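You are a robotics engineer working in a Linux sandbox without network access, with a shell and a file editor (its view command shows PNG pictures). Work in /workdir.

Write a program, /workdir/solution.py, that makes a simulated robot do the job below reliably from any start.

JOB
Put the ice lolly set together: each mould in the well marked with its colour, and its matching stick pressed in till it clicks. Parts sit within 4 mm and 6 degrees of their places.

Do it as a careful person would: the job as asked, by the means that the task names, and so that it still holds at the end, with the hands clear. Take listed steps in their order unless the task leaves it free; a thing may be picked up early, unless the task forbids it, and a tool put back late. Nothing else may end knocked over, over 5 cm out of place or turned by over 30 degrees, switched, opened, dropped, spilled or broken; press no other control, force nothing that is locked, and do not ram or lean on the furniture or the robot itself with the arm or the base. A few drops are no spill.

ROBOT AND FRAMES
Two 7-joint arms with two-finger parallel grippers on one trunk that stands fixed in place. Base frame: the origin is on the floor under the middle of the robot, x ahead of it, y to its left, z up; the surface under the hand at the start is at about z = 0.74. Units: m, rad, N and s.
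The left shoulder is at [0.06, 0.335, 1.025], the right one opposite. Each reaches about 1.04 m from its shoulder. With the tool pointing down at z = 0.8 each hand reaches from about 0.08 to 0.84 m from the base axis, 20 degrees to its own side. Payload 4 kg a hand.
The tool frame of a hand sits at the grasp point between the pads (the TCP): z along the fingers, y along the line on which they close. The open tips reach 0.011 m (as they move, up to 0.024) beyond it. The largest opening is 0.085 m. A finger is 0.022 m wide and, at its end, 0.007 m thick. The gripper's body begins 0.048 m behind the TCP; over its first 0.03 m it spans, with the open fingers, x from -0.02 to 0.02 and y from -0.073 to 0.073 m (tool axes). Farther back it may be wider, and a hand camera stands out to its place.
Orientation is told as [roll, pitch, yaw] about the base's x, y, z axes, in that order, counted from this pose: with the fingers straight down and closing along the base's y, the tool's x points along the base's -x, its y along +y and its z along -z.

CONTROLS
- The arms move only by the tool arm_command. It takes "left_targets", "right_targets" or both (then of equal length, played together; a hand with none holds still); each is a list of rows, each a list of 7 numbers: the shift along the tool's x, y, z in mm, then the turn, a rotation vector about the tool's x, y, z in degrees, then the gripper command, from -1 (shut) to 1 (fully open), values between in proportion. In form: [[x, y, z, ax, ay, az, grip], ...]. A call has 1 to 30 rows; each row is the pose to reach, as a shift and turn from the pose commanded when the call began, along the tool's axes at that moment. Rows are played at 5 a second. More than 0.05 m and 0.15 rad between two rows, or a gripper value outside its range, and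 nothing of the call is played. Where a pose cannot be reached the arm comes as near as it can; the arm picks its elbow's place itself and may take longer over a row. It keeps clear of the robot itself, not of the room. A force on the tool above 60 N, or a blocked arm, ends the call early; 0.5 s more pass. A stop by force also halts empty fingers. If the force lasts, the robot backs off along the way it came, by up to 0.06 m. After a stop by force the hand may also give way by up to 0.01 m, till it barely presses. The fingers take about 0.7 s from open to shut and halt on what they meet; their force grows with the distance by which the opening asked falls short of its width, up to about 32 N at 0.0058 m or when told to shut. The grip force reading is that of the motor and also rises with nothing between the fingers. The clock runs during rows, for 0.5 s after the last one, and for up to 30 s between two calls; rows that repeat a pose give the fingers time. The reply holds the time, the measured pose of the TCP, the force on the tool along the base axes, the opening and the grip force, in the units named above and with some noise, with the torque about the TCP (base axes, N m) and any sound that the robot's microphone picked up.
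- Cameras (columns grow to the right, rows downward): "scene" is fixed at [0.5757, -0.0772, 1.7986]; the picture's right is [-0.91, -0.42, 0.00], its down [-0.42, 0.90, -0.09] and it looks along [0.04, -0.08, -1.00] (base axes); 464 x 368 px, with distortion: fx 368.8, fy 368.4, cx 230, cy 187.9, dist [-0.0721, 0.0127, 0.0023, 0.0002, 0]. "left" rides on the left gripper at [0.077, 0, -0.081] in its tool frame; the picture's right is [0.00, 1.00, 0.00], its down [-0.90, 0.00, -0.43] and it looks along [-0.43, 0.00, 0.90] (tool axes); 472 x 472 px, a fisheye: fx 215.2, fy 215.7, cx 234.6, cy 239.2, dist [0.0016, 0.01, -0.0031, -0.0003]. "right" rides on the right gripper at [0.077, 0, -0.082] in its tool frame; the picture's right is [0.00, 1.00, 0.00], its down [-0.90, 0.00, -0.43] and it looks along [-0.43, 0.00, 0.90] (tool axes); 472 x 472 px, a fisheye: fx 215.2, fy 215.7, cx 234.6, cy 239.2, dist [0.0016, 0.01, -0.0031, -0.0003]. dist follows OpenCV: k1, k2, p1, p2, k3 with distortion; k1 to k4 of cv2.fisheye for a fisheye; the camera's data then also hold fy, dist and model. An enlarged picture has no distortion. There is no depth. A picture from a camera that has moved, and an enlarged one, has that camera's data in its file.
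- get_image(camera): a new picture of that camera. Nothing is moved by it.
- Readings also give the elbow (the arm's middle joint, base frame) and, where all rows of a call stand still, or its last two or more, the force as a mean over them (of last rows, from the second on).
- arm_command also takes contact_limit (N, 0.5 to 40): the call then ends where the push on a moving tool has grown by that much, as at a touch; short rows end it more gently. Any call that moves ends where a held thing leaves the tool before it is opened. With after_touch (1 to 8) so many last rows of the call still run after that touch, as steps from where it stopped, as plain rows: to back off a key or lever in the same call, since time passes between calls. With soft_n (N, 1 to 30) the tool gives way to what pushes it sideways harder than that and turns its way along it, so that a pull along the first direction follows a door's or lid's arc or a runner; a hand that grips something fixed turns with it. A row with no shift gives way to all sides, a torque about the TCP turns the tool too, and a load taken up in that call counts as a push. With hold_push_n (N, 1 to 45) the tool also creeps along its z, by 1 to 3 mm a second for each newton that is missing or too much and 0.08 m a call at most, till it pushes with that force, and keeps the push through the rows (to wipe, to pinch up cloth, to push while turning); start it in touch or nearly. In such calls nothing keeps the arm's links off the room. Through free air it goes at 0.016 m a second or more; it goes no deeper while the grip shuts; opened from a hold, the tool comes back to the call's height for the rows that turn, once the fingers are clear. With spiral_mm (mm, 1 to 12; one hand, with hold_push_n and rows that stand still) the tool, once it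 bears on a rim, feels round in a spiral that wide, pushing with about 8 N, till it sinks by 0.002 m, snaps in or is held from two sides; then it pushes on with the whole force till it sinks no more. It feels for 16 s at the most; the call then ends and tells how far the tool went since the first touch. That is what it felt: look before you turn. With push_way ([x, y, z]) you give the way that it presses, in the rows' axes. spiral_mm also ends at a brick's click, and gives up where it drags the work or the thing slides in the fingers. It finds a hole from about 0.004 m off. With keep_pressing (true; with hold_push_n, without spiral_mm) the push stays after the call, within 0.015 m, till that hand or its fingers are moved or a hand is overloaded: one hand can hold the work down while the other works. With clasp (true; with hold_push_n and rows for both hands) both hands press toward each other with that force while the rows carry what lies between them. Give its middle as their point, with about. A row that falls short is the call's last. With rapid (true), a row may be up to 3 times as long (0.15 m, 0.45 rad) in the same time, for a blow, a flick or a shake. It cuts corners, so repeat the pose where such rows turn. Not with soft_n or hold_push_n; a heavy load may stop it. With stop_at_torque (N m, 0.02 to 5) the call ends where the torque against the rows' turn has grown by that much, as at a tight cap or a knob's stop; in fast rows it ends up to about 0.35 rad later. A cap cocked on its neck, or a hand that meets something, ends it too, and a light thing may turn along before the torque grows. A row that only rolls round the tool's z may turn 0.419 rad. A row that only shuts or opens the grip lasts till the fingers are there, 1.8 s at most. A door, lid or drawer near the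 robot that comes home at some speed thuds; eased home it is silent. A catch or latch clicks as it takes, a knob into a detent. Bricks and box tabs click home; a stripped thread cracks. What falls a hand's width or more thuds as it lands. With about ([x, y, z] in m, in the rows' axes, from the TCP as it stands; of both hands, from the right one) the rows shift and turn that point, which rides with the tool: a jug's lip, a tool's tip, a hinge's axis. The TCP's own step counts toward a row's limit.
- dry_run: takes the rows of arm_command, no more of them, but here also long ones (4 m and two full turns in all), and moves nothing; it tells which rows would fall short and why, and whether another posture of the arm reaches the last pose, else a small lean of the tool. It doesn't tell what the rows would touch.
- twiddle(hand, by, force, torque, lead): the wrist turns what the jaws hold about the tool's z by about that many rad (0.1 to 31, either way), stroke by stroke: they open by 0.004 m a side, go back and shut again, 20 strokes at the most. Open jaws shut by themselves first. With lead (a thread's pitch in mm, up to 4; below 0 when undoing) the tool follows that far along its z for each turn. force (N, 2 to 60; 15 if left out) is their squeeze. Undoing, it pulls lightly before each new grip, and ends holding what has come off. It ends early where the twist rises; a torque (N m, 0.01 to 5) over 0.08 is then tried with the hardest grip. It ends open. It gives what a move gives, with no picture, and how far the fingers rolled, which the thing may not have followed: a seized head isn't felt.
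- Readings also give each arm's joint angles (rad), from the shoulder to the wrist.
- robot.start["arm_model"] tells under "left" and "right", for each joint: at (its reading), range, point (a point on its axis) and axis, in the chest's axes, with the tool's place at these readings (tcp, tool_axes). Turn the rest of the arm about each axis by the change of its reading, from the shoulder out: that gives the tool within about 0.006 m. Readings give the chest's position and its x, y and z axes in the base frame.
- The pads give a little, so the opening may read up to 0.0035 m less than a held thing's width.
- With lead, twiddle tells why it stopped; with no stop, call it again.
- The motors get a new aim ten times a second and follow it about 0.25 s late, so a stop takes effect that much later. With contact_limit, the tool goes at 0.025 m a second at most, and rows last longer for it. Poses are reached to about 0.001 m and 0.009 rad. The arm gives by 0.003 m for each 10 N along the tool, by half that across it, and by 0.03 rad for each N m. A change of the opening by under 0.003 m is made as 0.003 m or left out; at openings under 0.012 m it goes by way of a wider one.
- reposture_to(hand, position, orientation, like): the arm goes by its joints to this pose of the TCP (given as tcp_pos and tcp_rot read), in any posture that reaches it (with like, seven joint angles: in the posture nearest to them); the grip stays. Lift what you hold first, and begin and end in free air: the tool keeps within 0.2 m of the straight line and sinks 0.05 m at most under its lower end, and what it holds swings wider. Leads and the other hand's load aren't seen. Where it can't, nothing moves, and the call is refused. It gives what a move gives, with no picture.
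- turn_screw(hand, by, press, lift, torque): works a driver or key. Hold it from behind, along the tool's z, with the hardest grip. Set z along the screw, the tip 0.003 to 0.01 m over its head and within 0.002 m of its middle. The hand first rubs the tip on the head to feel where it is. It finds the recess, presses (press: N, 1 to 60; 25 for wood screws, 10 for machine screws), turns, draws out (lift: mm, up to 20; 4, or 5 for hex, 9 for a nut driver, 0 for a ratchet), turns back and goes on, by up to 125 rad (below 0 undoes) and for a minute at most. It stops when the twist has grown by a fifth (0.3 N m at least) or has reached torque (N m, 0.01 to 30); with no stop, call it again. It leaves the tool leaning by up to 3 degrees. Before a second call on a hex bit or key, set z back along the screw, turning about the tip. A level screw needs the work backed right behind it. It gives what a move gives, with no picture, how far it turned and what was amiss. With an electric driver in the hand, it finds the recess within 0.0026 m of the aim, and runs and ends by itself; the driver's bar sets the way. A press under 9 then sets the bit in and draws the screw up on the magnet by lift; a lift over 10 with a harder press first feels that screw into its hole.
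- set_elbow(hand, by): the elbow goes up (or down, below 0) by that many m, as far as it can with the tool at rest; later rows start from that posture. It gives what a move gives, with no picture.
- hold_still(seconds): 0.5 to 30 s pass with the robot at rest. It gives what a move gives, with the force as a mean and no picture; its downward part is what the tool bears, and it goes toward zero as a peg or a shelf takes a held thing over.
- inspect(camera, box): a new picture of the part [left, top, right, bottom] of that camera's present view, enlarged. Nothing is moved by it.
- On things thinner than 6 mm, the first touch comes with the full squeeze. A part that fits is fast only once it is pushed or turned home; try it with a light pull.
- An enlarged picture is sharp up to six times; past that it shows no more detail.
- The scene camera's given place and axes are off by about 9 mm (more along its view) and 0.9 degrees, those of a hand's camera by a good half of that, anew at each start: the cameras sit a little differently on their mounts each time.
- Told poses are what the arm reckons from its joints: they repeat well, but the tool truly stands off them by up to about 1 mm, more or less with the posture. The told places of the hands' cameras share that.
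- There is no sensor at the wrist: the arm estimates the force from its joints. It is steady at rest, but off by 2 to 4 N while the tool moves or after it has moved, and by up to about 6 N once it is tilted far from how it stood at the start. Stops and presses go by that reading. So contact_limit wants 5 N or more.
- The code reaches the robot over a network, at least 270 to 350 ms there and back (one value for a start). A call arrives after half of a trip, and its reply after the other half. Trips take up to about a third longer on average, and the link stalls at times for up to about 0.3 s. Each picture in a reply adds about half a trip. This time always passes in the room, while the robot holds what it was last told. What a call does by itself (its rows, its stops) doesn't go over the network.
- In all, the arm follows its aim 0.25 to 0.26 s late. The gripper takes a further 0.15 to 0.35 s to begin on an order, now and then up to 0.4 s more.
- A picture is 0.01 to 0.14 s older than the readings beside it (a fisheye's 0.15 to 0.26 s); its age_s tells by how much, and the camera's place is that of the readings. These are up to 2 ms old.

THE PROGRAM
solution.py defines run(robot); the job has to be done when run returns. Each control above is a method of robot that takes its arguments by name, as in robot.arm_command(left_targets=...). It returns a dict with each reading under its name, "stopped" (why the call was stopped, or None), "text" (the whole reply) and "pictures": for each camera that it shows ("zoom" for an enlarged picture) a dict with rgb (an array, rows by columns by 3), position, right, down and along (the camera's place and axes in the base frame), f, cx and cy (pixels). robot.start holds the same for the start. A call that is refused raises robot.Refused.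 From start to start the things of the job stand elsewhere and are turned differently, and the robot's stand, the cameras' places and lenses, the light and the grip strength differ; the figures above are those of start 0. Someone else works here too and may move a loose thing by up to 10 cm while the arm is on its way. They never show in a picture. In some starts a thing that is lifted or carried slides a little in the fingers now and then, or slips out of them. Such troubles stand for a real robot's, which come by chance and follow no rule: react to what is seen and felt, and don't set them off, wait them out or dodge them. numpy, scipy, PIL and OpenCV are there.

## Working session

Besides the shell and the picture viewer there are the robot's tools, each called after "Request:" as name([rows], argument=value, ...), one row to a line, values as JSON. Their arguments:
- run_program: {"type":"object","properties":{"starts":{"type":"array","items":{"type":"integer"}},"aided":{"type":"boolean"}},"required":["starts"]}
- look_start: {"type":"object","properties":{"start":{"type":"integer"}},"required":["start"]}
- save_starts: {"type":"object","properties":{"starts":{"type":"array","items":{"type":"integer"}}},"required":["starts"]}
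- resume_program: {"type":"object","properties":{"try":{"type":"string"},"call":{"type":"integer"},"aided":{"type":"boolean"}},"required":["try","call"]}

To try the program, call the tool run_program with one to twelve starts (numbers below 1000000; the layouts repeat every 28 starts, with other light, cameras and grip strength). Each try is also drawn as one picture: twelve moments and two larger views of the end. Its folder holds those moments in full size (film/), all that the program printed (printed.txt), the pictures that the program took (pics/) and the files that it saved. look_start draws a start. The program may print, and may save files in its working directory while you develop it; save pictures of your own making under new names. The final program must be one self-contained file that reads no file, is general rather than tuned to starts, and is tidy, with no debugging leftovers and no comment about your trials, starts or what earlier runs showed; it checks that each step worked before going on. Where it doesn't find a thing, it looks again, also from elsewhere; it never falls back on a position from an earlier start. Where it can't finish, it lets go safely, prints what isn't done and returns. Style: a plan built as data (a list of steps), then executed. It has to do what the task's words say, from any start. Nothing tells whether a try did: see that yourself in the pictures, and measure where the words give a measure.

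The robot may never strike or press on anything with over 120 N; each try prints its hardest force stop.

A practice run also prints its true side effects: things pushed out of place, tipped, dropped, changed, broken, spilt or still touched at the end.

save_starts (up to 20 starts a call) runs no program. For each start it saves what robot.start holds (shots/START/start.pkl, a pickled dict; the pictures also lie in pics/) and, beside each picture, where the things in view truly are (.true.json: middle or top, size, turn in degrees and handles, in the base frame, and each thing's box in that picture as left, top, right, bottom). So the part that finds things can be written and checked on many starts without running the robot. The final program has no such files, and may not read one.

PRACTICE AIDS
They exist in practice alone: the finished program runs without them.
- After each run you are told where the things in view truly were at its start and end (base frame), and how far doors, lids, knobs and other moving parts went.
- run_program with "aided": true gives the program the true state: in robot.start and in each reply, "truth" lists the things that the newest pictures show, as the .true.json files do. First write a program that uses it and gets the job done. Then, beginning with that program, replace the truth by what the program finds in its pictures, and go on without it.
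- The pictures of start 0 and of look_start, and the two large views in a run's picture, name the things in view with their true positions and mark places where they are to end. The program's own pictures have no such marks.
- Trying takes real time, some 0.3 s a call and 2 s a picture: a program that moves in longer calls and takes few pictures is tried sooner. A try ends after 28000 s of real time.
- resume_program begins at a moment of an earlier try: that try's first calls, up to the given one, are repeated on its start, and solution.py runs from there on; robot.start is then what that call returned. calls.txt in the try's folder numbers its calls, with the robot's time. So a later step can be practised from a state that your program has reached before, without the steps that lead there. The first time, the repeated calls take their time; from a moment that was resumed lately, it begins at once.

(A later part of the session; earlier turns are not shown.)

```bash
cd /workdir && cat src/a_head.py src/c_shapes.py src/e_fit.py && cat t26.py pv.py
```

```text
"""Puts the ice lolly set together: each mould into the well of its colour, then its stick in till it clicks.

The hands' cameras find the stand, its colour labels and the parts. One arm works at a time. Each part is carried
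to its seat with a grip that suits both ends, or by way of a stop where the grip is changed. Every step checks its
outcome, and after a setback the things are looked at anew. The plan and its execution are at the end of the file.
"""
import itertools
from dataclasses import dataclass, replace

import cv2
import numpy as np
from scipy.linalg import block_diag
from scipy.optimize import least_squares
from scipy.spatial import ConvexHull
from scipy.spatial.transform import Rotation

HANDS = ("left", "right")
COLOURS = ("purple", "blue", "green", "yellow", "orange", "red")
X, Y, Z = np.eye(3)
TOOL_DOWN = np.diag([-1.0, 1.0, -1.0])
TABLE = 0.74
OPEN = 0.085


class Setback(Exception):
    """Something did not go as planned, at a place if that is known; after a new look it can be tried again."""

    def __init__(self, message, place=None):
        super().__init__(message)
        self.place = place


class Mishap(Setback):
    """A setback that came by chance and tells little about the plan: a part slipped, or a thing was moved."""


class Hindered(Setback):
    """A step can't be taken as things stand; it may be once others are done."""


# ---------------------------------------------------------------- rigid motions

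def turn(vector):
    return Rotation.from_rotvec(vector).as_matrix()


def turn_vector(matrix):
    return Rotation.from_matrix(matrix).as_rotvec()


def frame(position=(0, 0, 0), axes=None):
    pose = np.eye(4)
    pose[:3, 3] = position
    if axes is not None:
        pose[:3, :3] = axes
    return pose


def level(x, y, yaw, z=TABLE):
    return frame((x, y, z), turn(yaw * Z))


def nudge(vector):
    """A small motion: three shifts, then a rotation vector."""
    return frame(vector[:3], turn(vector[3:6]))


def as_vector(pose):
    return np.r_[pose[:3, 3], turn_vector(pose[:3, :3])]


def inverse(pose):
    axes = pose[:3, :3].T
    return frame(-axes @ pose[:3, 3], axes)


def carry(pose, points):
    return np.asarray(points) @ pose[:3, :3].T + pose[:3, 3]


def shifted(pose, vector):
    return frame(vector) @ pose


def gap(a, b):
    """Distance and angle between two poses."""
    cosine = (np.sum(a[:3, :3] * b[:3, :3]) - 1) / 2
    return np.linalg.norm(a[:3, 3] - b[:3, 3]), np.arccos(np.clip(cosine, -1, 1))


def between(a, b, share):
    spin = turn(share * turn_vector(b[:3, :3] @ a[:3, :3].T))
    return frame(a[:3, 3] + share * (b[:3, 3] - a[:3, 3]), spin @ a[:3, :3])


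def unit(vector):
    return vector / np.maximum(np.linalg.norm(vector, axis=-1, keepdims=True), 1e-12)


def heading(pose):
    return np.arctan2(pose[1, 0], pose[0, 0])


def many_turns(axis, angles):
    """Rotation matrices about one unit axis, for an array of angles."""
    cross = np.cross(np.eye(3), axis)
    sine, cosine = np.sin(angles)[..., None, None], np.cos(angles)[..., None, None]
    return np.eye(3) + sine * cross + (1 - cosine) * (cross @ cross)


# ---------------------------------------------------------------- shapes

def mm(*values):
    return np.array(values, float) / 1000


def box(low, high):
    """A box from two corners in mm, as (pose, half size)."""
    low, high = mm(*low), mm(*high)
    return frame((low + high) / 2), np.abs(high - low) / 2


def moved(pose, boxes):
    return [(pose @ place, half) for place, half in boxes]


def loft(*sections):
    """Corners of a convex body through rounded rectangles (z, half x, half y, radius), in mm."""
    arc = np.linspace(0, np.pi / 2, 3)
    corners = []
    for z, a, b, r in sections:
        quarter = np.c_[a - r + r * np.cos(arc), b - r + r * np.sin(arc), np.full(3, z)]
        corners += [quarter * (i, j, 1) for i in (-1, 1) for j in (-1, 1)]
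    return np.unique(np.concatenate(corners), axis=0) / 1000


def tongue(root, end, root_half, end_half, radius, half_thickness):
    """Corners of a flat plate along z with a rounded end, in mm."""
    way, arc = np.sign(end - root), np.linspace(0, np.pi / 2, 5)
    corners = []
    for inset, y in ((0, half_thickness - 0.7), (0.7, half_thickness)):
        x = np.r_[root_half - inset, end_half - radius + (radius - inset) * np.cos(arc)]
        z = np.r_[root, end - way * radius + way * (radius - inset) * np.sin(arc)]
        corners += [np.c_[i * x, np.full(6, j * y), z] for i in (-1, 1) for j in (-1, 1)]
    return np.concatenate(corners) / 1000


# A mould's frame lies in its rim and a stick's under its cap, so they coincide once it is pressed in.
# The frames of the stand, a holder and the leaflet lie on the table.
PIECES = {
    "mould": [loft((0, 24.2, 12.3, 4), (-0.8, 24.95, 13, 4.5), (-83.2, 20.5, 8.85, 4.5), (-84, 19.8, 8.2, 4))],
    "stick": [loft((0, 28, 16, 1), (0.8, 28.8, 16.8, 1.8), (2.65, 28.8, 16.8, 1.8), (3.45, 28, 16, 1)),
              tongue(3.45, 41.4, 10.7, 13.8, 7.7, 5.65), tongue(-6, -62.1, 5.9, 5.9, 4.9, 2),
              loft((0, 22.9, 11.5, 1), (-6, 19.7, 8.4, 1))],
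    "holder": [loft((4, 30, 90, 0), (64, 30, 90, 0))],
}
SHEET = frame(axes=turn(np.radians(62) * X))
SOLIDS = {
    "mould": [box((-25, -13, -40), (25, 13, 0)), box((-23, -11, -85), (23, 11, -40))],
    "stick": [box((-29, -17, 0), (29, 17, 3.5)), box((-14, -6, 3.5), (14, 6, 42)),
              box((-6, -2, -62), (6, 2, -6)), box((-22, -10, -6), (22, 10, 0))],
    "holder": [box((-34, -94, 0), (34, 94, 4)), box((-30, -90, 4), (30, 90, 64))],
    "stand": [box((-118, -68, 0), (118, 68, 40))],
    "leaflet": moved(SHEET, [box((-230, -10, -120), (230, 320, 15))]),
}
WELLS = np.array([mm(x, y, 40) for y in (36, -30) for x in (-75, 0, 75)])
LABELS = WELLS - mm(0, 25, 0)
LABEL = np.array([mm(-20, -6, 0), mm(20, -6, 0), mm(20, 6, 0), mm(-20, 6, 0)])
SEAT_HEIGHT = 0.049
GRIPPED = 0.042
PATCHES = carry(SHEET, [mm(x, y, 0) for y in (82, 44) for x in (88, 132, 176)])
TWINS = (np.eye(4), frame(axes=turn(np.pi * Z)))

# How a part can lie on the table, the steadiest ways first.
RESTS = {
    "mould": [frame(mm(0, 0, 85)), frame(mm(0, 40, 13), turn(np.radians(-87.2) * X)),
              frame(mm(40, 0, 25), turn(np.radians(87) * Y)), frame(axes=turn(np.pi * X))],
    "stick": [frame(mm(0, 0, 17.3), turn(np.radians(106.1) * X)), frame(mm(0, 0, 27.3), turn(np.radians(114.6) * Y)),
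              frame(mm(0, 0, 16.5), turn(np.radians(76.5) * X)), frame(mm(0, 0, 26.6), turn(np.radians(68.8) * Y))],
}

TABLE_TOP = box((190, -1000, 640), (1250, 700, 740))
ROOM = [box((-100, -460, 600), (180, 460, 750)), box((-130, -60, 750), (-10, 60, 1900)),
        box((0, 275, 750), (120, 395, 950)), box((0, -395, 750), (120, -275, 950)),
        box((950, -1000, 740), (1250, 700, 1600))]
# Room for whatever may stand on the table, and for whatever may lie there.
ANYTHING = box((220, -900, 740), (950, 600, 875))
ANYTHING_LOW = box((220, -900, 740), (950, 600, 810))


def tip_reach(width):
    """How far the fingertips stand beyond the TCP at an opening."""
    return np.sqrt(0.0571 ** 2 - (width / 2 - 0.0049) ** 2) - 0.0325


def finger_boxes(width, closed=None):
    """The fingers at an opening, or all that they sweep on their way to the closed one."""
    closed = width if closed is None else closed
    outer, inner, tip = 500 * width, 500 * closed, 1000 * tip_reach(closed)
    return [box((x, side * near, tip - high), (-x, side * (outer + far), tip - low))
            for side in (1, -1)
            for x, near, far, high, low in ((11, inner, 7.5, 38, 0), (11, inner + 7, 16, 42, 10),
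                                            (20, inner + 4, 31, 64, 36))]


def hand_boxes(width, closed=None):
    links = max(68, 500 * width + 34)
    return finger_boxes(width, closed) + [
        box((-23, -links, -92), (23, links, -32)), box((-43, -48, -165), (43, 48, -83)),
        box((55, -19, -125), (101, 19, -70)), box((30, -52, -183), (81, 52, -132)),
        box((-67, -25, -145), (-38, 25, -95)), box((-48, -48, -310), (48, 48, -165))]


def stacked(boxes):
    return np.array([pose for pose, _ in boxes]), np.array([half for _, half in boxes])


def box_distance(points, boxes):
    """Distances from points (any shape by 3) to each of the boxes."""
    poses, halves = stacked(boxes)
    offsets = np.einsum("bi,bij->bj", poses[:, :3, 3], poses[:, :3, :3])
    local = (points @ np.hstack(poses[:, :3, :3])).reshape(*points.shape[:-1], -1, 3) - offsets
    return np.linalg.norm(np.maximum(np.abs(local) - halves, 0), axis=-1)


def clearance(poses, boxes, obstacles, enough=0.03):
    """For each pose, the least gap between the boxes carried there and the obstacles, up to enough."""
    places, halves = stacked(boxes)
    fixed, sizes = stacked(obstacles)
    moving = np.reshape(poses, (-1, 1, 4, 4)) @ places
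    near = box_distance(moving[..., :3, 3], obstacles) < np.linalg.norm(halves, axis=1)[:, None] + enough
    i, j, k = np.nonzero(near)
    one, other = moving[i, j, :3, :3], fixed[k, :3, :3]
    rows, other_rows = one.transpose(0, 2, 1), other.transpose(0, 2, 1)
    crossed = np.cross(rows[:, :, None], other_rows[:, None] + 1e-6).reshape(-1, 9, 3)
    axes = unit(np.concatenate([rows, other_rows, crossed], axis=1))
    apart = (np.abs(axes @ (moving[i, j, :3, 3:] - fixed[k, :3, 3:]))
             - np.abs(axes @ one) @ halves[j, :, None] - np.abs(axes @ other) @ sizes[k, :, None])
    gaps = np.full(len(moving), float(enough))
    np.minimum.at(gaps, i, apart.max(axis=(1, 2)))
    return gaps.reshape(np.shape(poses)[:-2])


SWELL = 0.0003
STRETCH = 0.008


@dataclass
class Fit:
    """A pose and the length of its outline in sight, with the shares of that on edges and on bare ground."""
    pose: np.ndarray
    seen: float
    agree: float
    bare: float

    def holds(self, agree=0.6, seen=0.06):
        return self.agree >= agree and self.seen >= seen

    def fails(self):
        return self.seen > 0.1 and (self.agree < 0.35 or self.bare > 0.12 and self.agree < 0.75)


def fit_pose(shapes, views, guess, spread, reach, others=(), axes=np.eye(3), screens=None):
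    """Draws the pose of shapes (colour: convex pieces) to the edges in the views.

    Spread tells how far it may shift along and turn about the axes. Other things may be in the way,
    and for each colour some further boxes, the screens.
    The whole outline may look a little swollen or shrunk, which is the seventh unknown."""
    pose, swell, basis = guess.copy(), 0.0, block_diag(axes, axes, 1)
    prior = basis @ np.diag(1 / np.r_[spread, SWELL] ** 2) @ basis.T
    blinds = [solid for thing in others for solid in thing.boxes()]
    twins = {colour: [piece for thing in others if thing.colour == colour for piece in thing.pieces()]
             for colour in shapes}
    for width in [reach, reach, 0.6 * reach, 0.35 * reach, min(0.002, reach), 0.0012, 0.0012]:
        normal, pull, seen, good, bare = np.zeros((7, 7)), np.zeros(7), 1e-9, 0.0, 0.0
        for view, (colour, pieces) in itertools.product(views, shapes.items()):
            eye, scale = view.pose[:3, 3], view.scale_at(pose[:3, 3])
            spacing, pixels = max(0.002, 2 / scale), max(width * scale, 2.0)
            points, outward = outline([carry(pose, piece) for piece in pieces], eye, spacing, twins[colour])
            covers = [*view.blinds, *blinds, *(screens[colour] if screens else ())]
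            clear = view.inside(view.project(points), 5) & ~hidden(eye, points, covers)
            points, outward = points[clear], outward[clear]
            if len(points) == 0:
                continue
            found, normals, edges = find_edges(view, colour, points, outward, pixels)
            here = view.project(points)
            miss = np.sum(normals * (here - edges), axis=1) + swell * scale
            slope = np.stack([np.sum(normals * (view.project(points + 1e-5 * a) - here), axis=1)
                              for a in (X, Y, Z)], axis=1) / 1e-5
            jacobian = np.c_[slope, np.cross(points - pose[:3, 3], slope), np.full(len(points), scale)]
            weight = found / (1 + (miss / (0.4 * pixels)) ** 2) / (0.8 + 0.0003 * scale) ** 2 * spacing / STRETCH
            normal += jacobian.T @ (jacobian * weight[:, None])
            pull += jacobian.T @ (weight * miss)
            matched = found & (np.abs(miss) < max(1.2, 0.001 * scale))
            within = view.paint_at(here - 2 * normals)
            seen += spacing * np.sum(matched | np.isin(within, (GREY, UNSURE, PAINT[colour])))
            good += spacing * np.sum(matched)
            bare += spacing * np.sum(~matched & (within == GREY))
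        away = np.r_[pose[:3, 3] - guess[:3, 3], turn_vector(pose[:3, :3] @ guess[:3, :3].T), swell]
        step = -np.linalg.solve(normal + prior + 1e-3 * np.diag(np.diag(normal)), pull + prior @ away)
        pose, swell = frame(pose[:3, 3] + step[:3], turn(step[3:6]) @ pose[:3, :3]), swell + step[6]
    return Fit(pose, seen, good / seen, bare / seen)


from pv import *
from multiprocessing import Pool
def unit_fit(sc,c,views):
    well=sc.well(c); own=[p for p in sc.parts.values() if p.colour==c]; others=[t for t in sc.known() if t not in own]
    pieces=sum((PIECES[p.kind] for p in own if p.pose is not None),[])
    fits=[fit_pose({c:pieces},views,well@frame(-SEAT_HEIGHT*Z,turn(.2*l))@frame(SEAT_HEIGHT*Z),LEANING,.008,others) for l in (0*X,X,-X,Y,-Y)]
    return max(fits,key=lambda f:f.agree)
def one(d):
    try: P=PV(d)
    except Exception as e: print(d,e); return []
    out=[]; V=[P.view(n) for n in P.names[-3:]]
    for v in [V]+[[x] for x in V]:
        sc=P.scene(); sc.place_stand(sc.fit(sc.stand,V,.008).pose)
        for c in COLOURS:
            u=unit_fit(sc,c,v); f=sc.fit(sc.parts['stick',c],v); o=inverse(sc.well(c))@u.pose
            out.append((d,c,len(v),f.seen,f.agree,u.seen,u.agree,np.degrees(np.arccos(min(1,o[2,2]))),1000*np.linalg.norm(o[:3,3])))
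    return out
R=sum(Pool(2).map(one,sorted(glob.glob('runs/027_*')+glob.glob('runs/028_*')+glob.glob('runs/030_*'))),[])
pickle.dump(R,open('v/lean.pkl','wb'))
for n in (3,1):
    A=np.array([r[3:] for r in R if r[2]==n and not ('425262' in r[0] and r[1]=='blue')])
    print(n,len(A)); print(np.percentile(A,[0,1,10,50,90,99,100],axis=0).round(2))
for r in R:
    if r[7]>3.5 or r[4]<.8: print(r[:3],np.round(r[3:],2))
"""offline on a run folder without a record: calibrates from its pictures. PV(dir).view(name)"""
import os; os.environ['OPENBLAS_NUM_THREADS']='1'
from rp import *
import json,sys
from PIL import Image
exec(source()); log=lambda *a,**k:None
CAM=frame((0.077,0,-0.0815),np.array([[0,1,0],[-.903,0,-.43],[-.43,0,.903]]).T); CAM[:3,:3]=turn(turn_vector(CAM[:3,:3]))
class PV:
    def __init__(s,d):
        s.d=d; s.names=sorted((os.path.basename(p)[:-4] for p in glob.glob(d+'/pics/*.png')),key=lambda n:int(n.split('_')[0]))
        s.tints={h:grey_balance(s.pic('000_'+h)['rgb']) for h in HANDS}; s.mounts={h:np.eye(4) for h in HANDS}
        names=[n for n in s.names if not n.startswith('000')]
        k=next(i for i,n in enumerate(names) if 'zoom' in n); e=next(i for i,n in enumerate(names) if i>k and 'zoom' not in n)
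        V=[s.view(n) for n in names[:k]]; st,s.colours=find_stand(V)
        Zs=names[k:e]; gaps=[np.linalg.norm(np.subtract(s.pic(a)['position'],s.pic(b)['position'])) for a,b in zip(Zs,Zs[1:])]
        for h,zs in (('right',Zs[:5]),('left',Zs[-5:])):
            f=find_mount([v for v in V if v.camera==h]+[s.view(n,h) for n in zs],st,s.colours)
            if f: s.mounts[h],st=f
            else: print('no mount',d,h)
        s.stand=st
    def pic(s,n):
        p=json.load(open('%s/pics/%s.json'%(s.d,n))); p['rgb']=np.array(Image.open('%s/pics/%s.png'%(s.d,n)).convert('RGB')); return p
    def view(s,n,h=None,width=.04):
        if h is None: h=[m for m in s.names[:s.names.index(n)+1] if 'zoom' not in m][-1].split('_')[1]
        v=View(s.pic(n),h,s.tints[h],s.mounts[h])
        if 'zoom' not in n: v.blinds=moved(v.told@inverse(CAM),finger_boxes(width)+[box((-20,-66,-92),(20,66,-46))])
        return v
    def scene(s,sticks=COLOURS):
        sc=Scene(); sc.stand.pose,sc.well_colours=s.stand.copy(),s.colours
        for p in sc.parts.values():
            if p.kind=='mould' or p.colour in sticks: p.pose,p.seated,p.clicked=sc.well(p.colour),True,True
        return sc
```

```bash
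cd /workdir && cat src/f_body.py src/h_grips.py && cat res.py build.sh src/x_rec.py
```

```text
# ---------------------------------------------------------------- the robot

@dataclass(eq=False)
class Thing:
    kind: str
    colour: str = ""
    pose: np.ndarray = None
    seated: bool = False
    clicked: bool = False
    vain_searches: int = 0

    def __str__(self):
        return f"{self.colour} {self.kind}".strip()

    def boxes(self):
        return moved(self.pose, SOLIDS[self.kind])

    def pieces(self):
        return [carry(self.pose, piece) for piece in PIECES[self.kind]]

    def middle(self):
        return np.mean([pose[:3, 3] for pose, _ in self.boxes()], axis=0)

    def corners(self):
        return carry(self.pose, PLATE) if self.kind == "stand" else np.concatenate(self.pieces())


@dataclass
class Load:
    """A part in a hand; the grip tells how it sat there at the last look."""
    hand: str
    part: Thing
    grip: "Grip"


class Body:
    """The robot's controls in terms of poses, with its newest readings."""

    def __init__(self, robot):
        self.robot = robot
        self.readings = dict(robot.start)
        chest = np.array(robot.start["chest position"])
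        self.arms = {hand: Arm(robot.start["arm_model"][hand], chest) for hand in HANDS}
        pictures = robot.start["pictures"]
        self.tints = {camera: grey_balance(picture["rgb"]) for camera, picture in pictures.items()}
        self.mounts = {camera: np.eye(4) for camera in pictures}
        self.lenses = {hand: View(pictures[hand], hand, self.tints[hand]) for hand in HANDS}
        self.cameras = {hand: inverse(self.pose(hand)) @ self.lenses[hand].told for hand in HANDS}
        self.openings = dict.fromkeys(HANDS, OPEN)
        self.load = None
        self.last_taken = None

    def pose(self, hand):
        axes = Rotation.from_euler("xyz", self.readings[f"{hand}_tcp_rot"]).as_matrix() @ TOOL_DOWN
        return frame(self.readings[f"{hand}_tcp_pos"], axes)

    def posture(self, hand):
        return np.array(self.readings[f"{hand}_joint angles"])

    def width(self, hand):
        return max(self.readings[f"{hand}_width"], 0.0)

    def holds(self, hand):
        return self.load is not None and self.load.hand == hand

    def held(self):
        """The part in the hand, where it is now."""
        load = self.load
        return Thing(load.part.kind, load.part.colour, self.pose(load.hand) @ inverse(load.grip.grasp))

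    def boxes(self, hand):
        """The hand and what it holds, in the tool's frame."""
        held = moved(inverse(self.load.grip.grasp), SOLIDS[self.load.part.kind]) if self.holds(hand) else []
        return hand_boxes(self.width(hand)) + held

    def note(self, reply):
        """Takes in a reply. A click is the last taken part's; a held part that has left the fingers is a setback."""
        self.readings.update(reply)
        if self.last_taken and any(word in str(reply.get("heard")) for word in ("snap", "click")):
            self.last_taken.clicked = True
        if self.load is not None and "left the tool" in str(reply.get("stopped")):
            self.note(self.robot.hold_still(seconds=1))
            self.readings["stopped"] = reply["stopped"]
        if self.load is not None and self.width(self.load.hand) < 0.002:
            part, below = self.load.part, np.r_[self.held().middle()[:2], TABLE + 0.03]
            self.load = None
            raise Mishap(f"the {part} slipped out of the fingers", below)
        return reply

    def play(self, hand, rows, **stops):
        grip = 2 * self.openings[hand] / OPEN - 1
        targets = [[float(value) for value in (*(1000 * row[:3]), *np.degrees(row[3:]), grip)] for row in rows]
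        try:
            return self.note(self.robot.arm_command(**{f"{hand}_targets": targets}, **stops))
        except self.robot.Refused as refusal:
            raise Setback(f"a move was refused: {refusal}") from refusal

    def slide(self, hand, goal, pace=0.025, **stops):
        """Moves the tool straight to a pose; tells whether it came there without a stop."""
        way = as_vector(inverse(self.pose(hand)) @ goal)
        needed = max(np.linalg.norm(way[:3]) / pace, np.linalg.norm(way[3:]) / 0.1)
        count = int(np.clip(np.ceil(needed), 1, 28))
        rows = [way * min(i / count, 1) for i in range(1, count + 3)]
        return not self.play(hand, rows, **stops)["stopped"]

    def go(self, hand, goal, **options):
        if not self.slide(hand, goal, **options):
            raise Setback(f"the {hand} hand was stopped: {self.readings['stopped']}")
        if gap(self.pose(hand), goal)[0] > 0.008:
            raise Setback(f"the {hand} hand fell short of its aim")

    def bear(self, hand, goal, limit):
        """Moves slowly towards a pose till the tool bears on something, and leaves no push on it."""
        if self.slide(hand, goal, pace=0.002, contact_limit=limit):
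            self.play(hand, [as_vector(inverse(goal) @ self.pose(hand))] * 2)

    def follow(self, hand, poses):
        """Takes the tool through closely spaced poses; tells whether the arm kept up with them."""
        for first in range(0, len(poses), 24):
            stretch = poses[first:first + 24]
            rows = [as_vector(inverse(self.pose(hand)) @ pose) for pose in stretch]
            if self.play(hand, rows + rows[-1:])["stopped"]:
                raise Setback(f"the {hand} hand was stopped: {self.readings['stopped']}")
            if np.any(np.array(gap(self.pose(hand), stretch[-1])) > (0.01, 0.04)):
                return False
        return True

    def grip(self, hand, width):
        if abs(width - self.openings[hand]) > 0.001:
            self.openings[hand] = width
            self.play(hand, [np.zeros(6)])

    def swing(self, hand, posture):
        """Goes by the joints to a posture; tells whether the robot agreed to."""
        goal = self.arms[hand].forward(posture)[0][0]
        angles = Rotation.from_matrix(goal[:3, :3] @ TOOL_DOWN).as_euler("xyz")
        try:
            reply = self.robot.reposture_to(hand=hand, position=goal[:3, 3].tolist(),
                                            orientation=angles.tolist(), like=posture.tolist())
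        except self.robot.Refused:
            return False
        if self.note(reply)["stopped"]:
            raise Setback(f"the {hand} arm was stopped: {reply['stopped']}")
        return True

    def look(self, hand, points=None, past_load=True):
        """A picture from a hand's camera: all of it, or enlarged round some points."""
        if points is None:
            reply, name = self.robot.get_image(camera=hand), hand
        else:
            lens = self.lenses[hand]
            pixels = lens.project(points, self.pose(hand) @ self.cameras[hand] @ self.mounts[hand])
            low, high = pixels.min(axis=0), pixels.max(axis=0)
            size = np.array(lens.paint.shape[::-1]) - 1
            half = np.clip((high - low).max() / 2 + 18, 45, 150)
            middle = np.clip((low + high) / 2, half, size - half)
            corners = [int(value) for value in (*(middle - half), *(middle + half))]
            reply, name = self.robot.inspect(camera=hand, box=corners), "zoom"
        self.note(reply)
        view = View(reply["pictures"][name], hand, self.tints[hand], self.mounts[hand])
        view.blinds = moved(self.pose(hand), finger_boxes(self.width(hand)) + [box((-20, -66, -92), (20, 66, -46))])
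        if self.load is not None and past_load:
            view.blinds += [(pose, half + 0.003) for pose, half in self.held().boxes()]
            view.paint[view.covered_by(self.held().pieces())] = UNSURE
        return view


# ---------------------------------------------------------------- choosing grips and stops on the way

@dataclass(eq=False)
class Grip:
    """A way to hold a part, and how unwelcome it is.

    Grasp is the tool's pose in the part's frame. Aim is that pose before the fingers close: where it
    differs, they come on askew and turn the part on the table as they close."""
    grasp: np.ndarray
    aim: np.ndarray
    width: float
    opening: float
    cost: float


# Part, closing axis, width, height on the part's axis, fingertips past that point (all mm), and the cost
# of each tilt (degrees from the part's axis; below 0 the camera is on the side of the part's foot).
GRIP_TABLE = [
    ("mould", X, 49.5, -16, 0, {-25: 0, -36: 0.1, -14: 0.4, 0: 1.2, 18: 1.5, 34: 1.8}),
    ("mould", Y, 25.6, -16, 0, {-25: 0, -36: 0.1, -14: 0.4, 0: 1.2, 18: 1.5, 34: 1.8}),
    ("mould", X, 49.5, -12, 2, {-48: 0.5, -60: 0.9}),
    ("mould", Y, 25.6, -12, 8, {-48: 0.5, -60: 0.9}),
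    ("mould", X, 48, -24, 6, {-75: 1.2, -90: 1.2, -110: 1.2, 70: 1.5, 90: 1.2, 110: 1.2}),
    ("mould", Y, 24, -24, 10, {-75: 1.2, -90: 1.2, -110: 1.2, 70: 1.5, 90: 1.2, 110: 1.2}),
    ("mould", X, 49.5, -8, 0, {-12: 2.2, 0: 2.3, 12: 2.5}),
    ("mould", Y, 25.6, -8, 0, {-12: 2.2, 0: 2.3, 12: 2.5}),
    ("mould", X, 43.5, -64, 0.5, {-124: 1.5, 124: 1.5, 133: 1.6}),
    ("stick", X, 28, 18, 1, {-50: 0, -58: 0.2, -44: 0.4}),
    ("stick", X, 28, 21, 2.5, {-66: 0.6, -75: 1.2}),
    ("stick", X, 28, 24, 11, {-30: 0, -15: 0.3, 0: 0.6, 18: 1.2, 34: 1.5}),
    ("stick", X, 28, 23, 4.5, {-90: 0.5, -106: 0.5, 75: 1.0, 90: 0.6, 106: 0.5}),
    ("stick", X, 28, 29, 2, {-122: 0.9, 122: 0.9}),
    ("stick", Y, 12, 25, 11, {-42: 0.3, -30: 0.2, -15: 0.4, 0: 0.7, 18: 1.3, 34: 1.6}),
    ("stick", Y, 12, 26, 6, {-55: 0.8, -75: 1.2, -90: 1.2, 75: 1.2, 90: 1.2}),
    ("stick", X, 57.6, 1.7, 7, {-75: 1.6, -90: 1.4, -106: 1.4, -130: 1.5, 75: 1.6, 90: 1.4, 106: 1.4, 130: 1.5}),
    ("stick", X, 12, -30, 9, {-80: 2, -106: 1.8, -130: 1.8, -148: 2, 80: 2, 106: 1.8, 130: 1.8, 148: 2}),
    ("stick", X, 12, -48, 7, {-80: 2.3, -106: 2.1, -130: 2.1, -150: 2.3, 80: 2.3, 106: 2.1, 130: 2.1, 150: 2.3}),
    ("stick", X, 12, -54, 4, {-106: 2.6, -118: 2.6, -132: 2.6, 106: 2.6, 118: 2.6, 132: 2.6}),
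]
SKEWS = {-48: (-45, -25, 25, 45)}
# Where else the fingers can get hold of a part: closing axis, width, a point, and fingertips past it (all mm).
PINCHES = {
    "mould": [(Y, 25.2 + 0.09 * z, (x, 0, z), -3) for x in (-12, 0, 12) for z in (-12, -42, -72)]
             + [(X, 50 + 0.09 * z, (0, 0, z), -2) for z in (-12, -42, -72)],
    "stick": [(Y, 12, (0, 0, 27), 0), (Y, 12, (0, 0, 30), -5), (X, 28, (0, 0, 31), 1), (X, 57.6, (0, 0, 2), 4),
              *((X, 12, (0, 0, z), 4) for z in (-24, -40, -56)), *((Y, 4, (0, 0, z), 3) for z in (-24, -40, -56)),
              *((Y, 33.6, (x, 0, 2), 3) for x in (-22, 0, 22))],
}
MAKESHIFT = 3
NEAR = 0.045
GIVE = 0.002
SQUEEZE = 0.0035
TWIST = 2.0
LIFTS = {"table": 0.05, "rim": 0.11, "seat": 0.11}
HANDY = np.array([0.52, -0.05])
PUSH = 0.05
# The way of a push, as (along, up) from its start, and which of these points the hand stops at.
PUSH_PATH = [(0, 0.11), (0, 0.07), (0, 0.035), (0, 0), (0.02, 0), (0.04, 0), (0.06, 0), (0.055, 0.05), (0.05, 0.11)]
PUSH_STOPS = [0, 3, 6, 8]
# Where a fingertip can drag a lying part: a point on its axis, and its half sizes there.
DRAG_SPOTS = {"mould": (mm(0, 0, -44), mm(23, 11, 0)), "stick": (mm(0, 0, 27), mm(14, 6, 0))}


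def grips_for(kind):
    grips = []
    for part, closing, width, height, past, costs in GRIP_TABLE:
        skews = np.radians([0, *SKEWS.get(height, ())])
        for tilt, side, skew in itertools.product(costs if part == kind else (), (0, np.pi), skews):
            axes = turn((side + closing[0] * np.pi / 2) * Z) @ turn(np.radians(tilt) * Y) @ TOOL_DOWN
            back = frame((past / 1000 - tip_reach(width / 1000)) * Z)
            up = RESTS[kind][0][2, :3] * (1, np.sign(-axes[1, 2]), 1)
            grasp, aim = (frame(mm(0, 0, height), turn(angle * up) @ axes) @ back for angle in (0, skew))
            opening = (width + 11 + 45 * abs(skew)) / 1000
            grips.append(Grip(grasp, aim, width / 1000, opening, costs[tilt] + 1.5 * abs(skew)))
    return grips


def pinches_for(kind):
    """Makeshift grips from all round a part, in groups that have one opening.

    They are square to it, or rolled if they close on its broad faces; from its edges these would slide off."""
    groups = []
    for (closing, width, point, past), roll in itertools.product(PINCHES[kind], (0, 0.3, 0.55)):
        if roll and closing is X:
            continue
        width, opening = width / 1000, min((width + 11 + 25 * roll) / 1000, OPEN)
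        back, cost = frame((past / 1000 - tip_reach(width)) * Z), MAKESHIFT + 3 * roll + 2 * (width < 0.006)
        axes = np.c_[np.roll(closing, 2), closing, np.roll(closing, 1)]
        sites = [frame(mm(*point), spin @ axes) @ twin
                 for spin in many_turns(closing, np.arange(20) * np.pi / 10) for twin in TWINS]
        grips = [Grip(site @ back, site @ frame(axes=turn(angle * X)) @ back, width, opening, cost)
                 for site in sites for angle in sorted({-roll, roll})]
        shut = clearance(np.array([grip.grasp for grip in grips]), hand_boxes(width + 0.007), SOLIDS[kind])
        ways = np.array([[backed(grip.aim, distance) for distance in (0, 0.02, NEAR)] for grip in grips])
        coming = clearance(ways, hand_boxes(opening), SOLIDS[kind]).min(axis=1)
        groups.append([grip for grip, room in zip(grips, np.minimum(shut, coming)) if room > 0.001])
    return [group for group in groups if group]


def backed(tools, distance):
    return tools @ frame(-distance * Z)


def hovering(tools):
    """Where the empty hand comes to a grip from, and leaves it by."""
    return shifted(backed(tools, 0.075), 0.03 * Z)


@dataclass
class Move:
    """One carry of a part: by which hand and grip, to what sort of place, and to what pose there."""
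    hand: str
    grip: Grip
    place: str
    pose: np.ndarray


@dataclass
class Shove:
    """A slide of a part over the table by the shut fingers, from behind it or with their tips on top of it.

    The tool's poses are: over the start, the start, the end, and over the end; the posture is for the first."""
    hand: str
    on_top: bool
    poses: np.ndarray
    posture: np.ndarray


class Planner:
    """Finds the next carry of a part: to its seat, or to a stop from where another grip will do that."""

    def __init__(self, pilot, scene):
        self.pilot, self.scene = pilot, scene
        self.grips = {kind: grips_for(kind) for kind in RESTS}
        self.pinches = {kind: pinches_for(kind) for kind in RESTS}
        self.failed = []

    def dislike(self, hand, grip):
        """A grip's own cost, and more for each carry that has failed with it or with that hand."""
        return grip.cost + sum(blame * (0.5 * (hand == move.hand) + (grip is move.grip)) for move, blame in self.failed)

    def vain_pinches(self):
        return sum(blame for move, blame in self.failed if move.grip.cost >= MAKESHIFT)

    def ways(self, hand, tools, place):
        """The cost and the postures of the arm at grips, over them, and backed away from them."""
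        return self.pilot.postures(hand, np.stack([tools, shifted(tools, LIFTS[place] * Z), hovering(tools)], axis=1))

    def costs(self, tools, grip, place, obstacles, slack=0.0):
< truncated lines 317-322 >
...nd, tools[rows], place)[0] for hand in HANDS]).T
            rows = np.flatnonzero(np.isfinite(costs).any(axis=1))
        if len(rows):
            tools = tools[rows]
            path = np.stack([*(backed(tools, back) for back in (0, 0.015, 0.03, NEAR)), hovering(tools),
                             *(shifted(tools, up * Z) for up in (0.02, 0.045, 0.075))], axis=1)
            room = clearance(path, boxes, obstacles[1:], 0.008).min(axis=1)
            costs[rows] += np.where(room > 0.0005 - slack, 150 * (0.008 - room), np.inf)[:, None]
        return costs

    def pick_costs(self, part, grip, obstacles):
        """The cost for each hand of taking a part with a grip where it is."""
        aim = part.pose @ grip.aim
        if not np.allclose(grip.aim, grip.grasp):
            turned = aim @ inverse(grip.grasp)
            if abs(turned[2, 2] - part.pose[2, 2]) > 0.1 or clearance(turned, SOLIDS[part.kind], obstacles[1:]) < 0:
                return np.full(len(HANDS), np.inf)
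        return self.costs(aim[None], grip, "table", obstacles)[0]

    def perches(self, part):
        """A stick can wait askew on the rim of its own mould, far enough off the middle not to be gripped."""
        if part.kind == "mould":
            return []
        return [self.scene.seat(part) @ frame(mm(x, 0, 6), turn(np.radians(yaw) * Z))
                for yaw in (-60, -45, 45, 60, 90) for x in (-8, 8)]

    def spots(self, rests, obstacles):
        """Poses on free stretches of the table, for a part that rests in one of the given ways."""
        points = np.array(list(itertools.product(np.arange(0.41, 0.75, 0.03), np.arange(-0.65, 0.36, 0.03), [TABLE])))
        room = box_distance(points + 0.02 * Z, obstacles[1:]).min(axis=1)
        merit = np.minimum(room, 0.15) - 0.15 * np.linalg.norm(points[:, :2] - HANDY, axis=1)
        chosen = []
        for i in np.argsort(-merit):
            if room[i] > 0.08 and len(chosen) < 8 and all(np.linalg.norm(points[i] - other) > 0.11 for other in chosen):
                chosen.append(points[i])
        yaws = np.arange(12) * np.pi / 6
        return [level(*point[:2], yaw) @ rest for point in chosen for yaw in yaws for rest in rests]

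    def way_out(self, load):
        """A carry that ends with the held part as low as the grip allows, though it may then topple; or None."""
        obstacles, grasp = self.scene.obstacles(), load.grip.grasp
        held = carry(inverse(grasp), np.concatenate(PIECES[load.part.kind]))
        ends = np.vstack([held, tip_reach(0) * Z + 0.013 * X, tip_reach(0) * Z - 0.013 * X])
        tools = [leaning((0, 0, 0), 0, lean) for lean in (-0.6, 0, 0.5, 0.9)]
        rests = [shifted(tool, -carry(tool, ends)[:, 2].min() * Z) @ inverse(grasp) for tool in tools]
        poses = np.reshape(self.spots(rests, obstacles), (-1, 4, 4))
        costs = self.costs(poses @ grasp, load.grip, "table", obstacles, GIVE)[:, HANDS.index(load.hand)]
        costs += 100 * (poses[:, 2, 3] - TABLE)
        return Move(load.hand, load.grip, "table", poses[costs.argmin()]) if np.isfinite(costs).any() else None

    def seat_cost(self, part, grips, added=()):
        """The least cost of leaving a part in its seat with one of some grips, with some obstacles added."""
        obstacles, seat = [*self.scene.obstacles(without=part), *added], self.scene.seat(part)
        return min(grip.cost + self.costs((seat @ grip.grasp)[None], grip, "seat", obstacles).min() for grip in grips)

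    def hindrance(self, sticks, others):
        """How much harder some sticks are to press in once the others stand in their moulds."""
        extra = [solid for other in others for solid in moved(self.scene.seat(other), SOLIDS["stick"])]
        grips = self.grips["stick"][:6]
        return sum(min(self.seat_cost(stick, grips, extra), 4) - min(self.seat_cost(stick, grips), 4)
                   for stick in sticks)

    def next_move(self, part, load=None, places=("seat", "rim", "table"), away_from=None, thorough=False):
        """The best next carry of a part, from where it lies or from the hand; None if there is none.

        From the hand, or to get away from another part, any free stretch of the table will do.
        The unwelcome grips are considered for later carries only in a thorough search."""
        obstacles, started = self.scene.obstacles(without=part), self.scene.started(part)
        avoided = [] if away_from is None else [(frame(away_from.middle()), np.full(3, 0.1))]
        grips = self.grips[part.kind] + ([load.grip] if load else [])
        own = np.array([[self.dislike(hand, grip) for grip in grips] for hand in HANDS])
        if load:
            entry = np.full((len(HANDS), len(grips)), np.inf)
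            entry[HANDS.index(load.hand), -1] = 0
            own[:, -1] = np.inf
        else:
            entry = np.array([self.pick_costs(part, grip, obstacles) for grip in grips]).T + own
        to_go = np.full_like(entry, np.inf)
        stops = np.empty(entry.shape, object)
        rests = RESTS[part.kind][:1 + (part.kind == "mould") + thorough]
        layers = [("seat", 0, lambda: [self.scene.seat(part)]), ("rim", 3, lambda: self.perches(part)),
                  ("table", 3, lambda: self.spots(rests, obstacles + avoided))]
        for place, price, find in layers:
            found = find() if place in places and np.isfinite(entry).any() else []
            if not found:
                continue
            poses = np.array([pose @ twin for pose in found for twin in TWINS
                              if place != "seat" or not started or gap(pose @ twin, part.pose)[1] < TWIST])
            costs = np.full((len(poses), *entry.shape), np.inf)
            for column, grip in enumerate(grips):
                if np.isfinite(entry[:, column]).any() or grip.cost < 1 or thorough:
                    slack = GIVE if load and grip is load.grip else 0
                    costs[..., column] = self.costs(poses @ grip.grasp, grip, place, obstacles, slack)
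            for _ in range(2):
                onward = 0 if place == "seat" else price + (costs + own + to_go).min(axis=(1, 2), keepdims=True)
                totals = costs + (np.minimum(onward, 50) if (load or avoided) and place == "table" else onward)
                for index in map(tuple, np.argwhere(totals.min(axis=0) < to_go)):
                    best = totals[(slice(None), *index)].argmin()
                    to_go[index], stops[index] = totals[(best, *index)], (place, poses[best])
            if (entry + to_go).min() < 4.5:
                break
        self.last_cost = (entry + to_go).min()  #DEV
        if not np.isfinite(entry + to_go).any():
            return None if thorough else self.next_move(part, load, places, away_from, thorough=True)
        row, column = np.unravel_index(np.argmin(entry + to_go), entry.shape)
        return Move(HANDS[row], grips[column], *stops[row, column])

    def pinch(self, part, slack=0.0):
        """Any way to get hold of a part that lies awkwardly, wherever it may go from there; or None."""
        obstacles, place = self.scene.obstacles(without=part), "seat" if self.scene.started(part) else "table"
        best, found = np.inf, None
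        for grips in self.pinches[part.kind]:
            aims = part.pose @ np.array([grip.aim for grip in grips])
            costs = self.costs(aims, grips[0], "table", obstacles, slack)
            costs += [[self.dislike(hand, grip) for hand in HANDS] for grip in grips]
            if place == "seat":
                ends = self.scene.seat_like(part, part.pose) @ np.array([grip.grasp for grip in grips])
                costs += np.minimum(self.costs(ends, grips[0], "table", obstacles, slack), 10)
            if costs.min() < best:
                row, column = np.unravel_index(costs.argmin(), costs.shape)
                best, found = costs.min(), Move(HANDS[column], grips[row], place, part.pose)
        return found

    def shove(self, part):
        """The slide that gives a part most room and brings it best within reach, or None."""
        obstacles, corners, middle = self.scene.obstacles(without=part), part.corners(), part.middle()
        spot, halves = DRAG_SPOTS[part.kind]
        top = carry(part.pose, spot) + (np.abs(part.pose[2, :3]) @ halves + 0.004) * Z
        paths, merits, on_top = [], [], []
        for angle in np.arange(24) * np.pi / 12:
            way = turn(angle * Z) @ X
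            slides = np.outer(np.linspace(0, 2 * PUSH, 11), way)
            room = clearance(np.array([shifted(part.pose, slide + 0.002 * Z) for slide in slides]),
                             SOLIDS[part.kind], obstacles[1:], 0.045)
            remote = np.linalg.norm(np.maximum(np.abs((middle + slides)[:, :2] - HANDY) - (0.13, 0.4), 0), axis=1)
            gain = np.mean(room - 0.5 * remote) - (room[0] - 0.5 * remote[0])
            if gain < 0.0005 or room[:6].min() < min(room[0], 0.002) - 0.001:
                continue
            behind = middle + (np.min((corners - middle) @ way) - 0.017) * way
            behind[2] = max(corners[:, 2].min(), TABLE)
            tips = (behind, top) if abs(part.pose[2, 2]) < 0.6 else (behind,)
            for tip, quarter, lean in itertools.product(tips, range(8), (0, 0.3, 0.6, -0.3, -0.6)):
                start = leaning(tip + (0.004 + 0.011 * abs(lean)) * Z, angle + quarter * np.pi / 4, lean)
                paths.append([shifted(backed(start, tip_reach(0)), along * way + up * Z) for along, up in PUSH_PATH])
                merits.append(40 * gain - abs(lean) - 0.2 * (quarter % 2) - 0.3 * (tip is top))
                on_top.append(tip is top)
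        if not paths:
            return None
        paths, merits, boxes = np.array(paths), np.array(merits), hand_boxes(0)
        free = np.flatnonzero((clearance(paths, boxes, obstacles[1:], 0.004).min(axis=1) > 0.002)
                              & (clearance(paths[:, :4], boxes, part.boxes(), 0.004).min(axis=1) > 0.002))
        best, found = np.inf, None
        for hand in HANDS if len(free) else ():
            costs, postures = self.pilot.postures(hand, paths[free][:, PUSH_STOPS])
            i = np.argmin(costs - merits[free])
            if costs[i] - merits[free[i]] < best:
                best = costs[i] - merits[free[i]]
                found = Shove(hand, on_top[free[i]], paths[free[i], PUSH_STOPS], postures[i, 0])
        return found

    def clearing_move(self, part, seated=False):
        """The nearest loose part or seated mould that can be taken away from a part, and that carry; or None."""
        scene = self.scene
        others = [other for other in scene.parts.values() if other is not part and other in scene.watched()]
        if seated:
            own = scene.parts["mould", part.colour]
            others = [other for other in others if other.seated and other.kind == "mould" and other is not own]
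        else:
            others = [other for other in others if not scene.started(other)]
        distances = [box_distance(other.corners(), part.boxes()).min() for other in others]
        for i in np.argsort(distances):
            near = distances[i] < (0.03 if seated else 0.11)
            move = near and self.next_move(others[i], places=("table",), away_from=part)
            if move:
                return others[i], move
        return None



# dev: resume harness - the preparation is replayed from a record, the rest is live
import pickle as _pk
RES_DIR='/workdir/runs/025_start305637'
class _Replay:
    class Refused(Exception): pass
    def __init__(s):
        s.L=_pk.load(open(RES_DIR+'/rec.pkl','rb'))[:400]; s.i=0
        for n,kw,o in s.L:
            if isinstance(o,dict):
                for p in o['pictures'].values(): p['rgb']=cv2.imdecode(p['rgb'],cv2.IMREAD_UNCHANGED)
        s.start=s.L[0][2]
    def __getattr__(s,name):
        def call(**kw):
            s.i+=1; n,_,o=s.L[s.i]; assert n==name,(s.i,n,name)
            if isinstance(o,tuple): raise s.Refused(o[1])
            return o
        return call
def resumed(robot):
    job=Job(_Replay())
    for step in PREPARATION: attempt(job,step)
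    b=job.body; b.robot=robot; b.readings.update(robot.start); b.note(robot.hold_still(seconds=0.5))
    for h in HANDS: b.openings[h]=min(b.width(h),OPEN)
    job.pilot.parked={h for h in HANDS if abs(b.pose(h)[1,3])>.6 and b.pose(h)[2,3]>1.07}
    sc=job.scene
    for c in COLOURS[:5]: p=sc.parts['mould',c]; p.pose,p.seated=sc.well(c),True
    sc.parts['mould','red'].pose=None
    return job
def run(robot):
    job=resumed(robot); job.review(np.array([.82,.14,.77]))
    attempt(job,('seat','mould','red'))
    for step in FINISH: attempt(job,step)
#!/bin/bash
# build.sh          -> final solution ;  build.sh dev [extra files] -> with recorder
cd /workdir
if [ "$1" = dev ]; then shift; cat src/[a-w]_*.py "$@" src/x_rec.py > solution.py; else cat src/[a-w]_*.py | grep -v "#DEV" > solution.py; fi
python3 -m py_compile solution.py && wc -l solution.py
LOG=[]
def log(*a):
    out=[]; i=0; a=list(a)
    while i<len(a):
        x=a[i]
        if isinstance(x,Fit):
            D=a[i+1]; out.append('seen %.2f agree %.2f bare %.2f d %s r %s'%(x.seen,x.agree,x.bare,np.round((x.pose[:3,3]-D[:3,3])*1000,1),np.round(np.degrees(turn_vector(x.pose[:3,:3]@D[:3,:3].T)),1))); i+=1
        elif isinstance(x,Move):
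            g=x.grip; out.append('%s %.0f/%.0f%s %s %s'%(x.hand,g.width*1000,np.degrees(np.arccos(-g.grasp[2,2]))*np.sign(g.grasp[2,0]+1e-9),'' if np.allclose(g.aim,g.grasp,atol=0.2) else 'skew',x.place,np.round(x.pose[:2,3],3)))
        elif isinstance(x,(float,np.floating)): out.append('%.4f'%x)
        elif isinstance(x,tuple): out.append(str(np.round(x,4)))
        else: out.append(str(x))
        i+=1
    LOG.append('[%d] '%CALLS[0]+' '.join(out))
CALLS=[0]
_print=print
def print(*a,**k):
    _print(*a,**k); log('>>>>',*a)
import pickle, time, traceback
class Recorder:
    """dev only: logs calls and replies (without pixels) for offline replay"""
    def __init__(s, robot):
        s._r=robot; s.Refused=robot.Refused; s.start=robot.start; s._log=[('start',{},s._strip(robot.start))]
    def _strip(s,o):
        o=dict(o); o['pictures']={k:{**p,'rgb':cv2.imencode('.png',p['rgb'])[1]} for k,p in o.get('pictures',{}).items()}; return o
    def __getattr__(s,name):
        f=getattr(s._r,name)
        def call(**kw):
            CALLS[0]+=1
            try: o=f(**kw)
            except s.Refused as e:
                s._log.append((name,kw,('refused',str(e)))); raise
            s._log.append((name,kw,s._strip(o))); return o
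        return call
    def _save(s): pickle.dump(s._log,open('rec.pkl','wb'))
_run=run
def run(robot):
    rec=Recorder(robot); t0=time.process_time()
    try: _run(rec)
    except Exception: traceback.print_exc(file=__import__('sys').stdout)
    finally:
        rec._save(); open('log.txt','w').write('\n'.join(LOG)+'\n'); print('calls',len(rec._log),'cpu %.0f'%(time.process_time()-t0))
```

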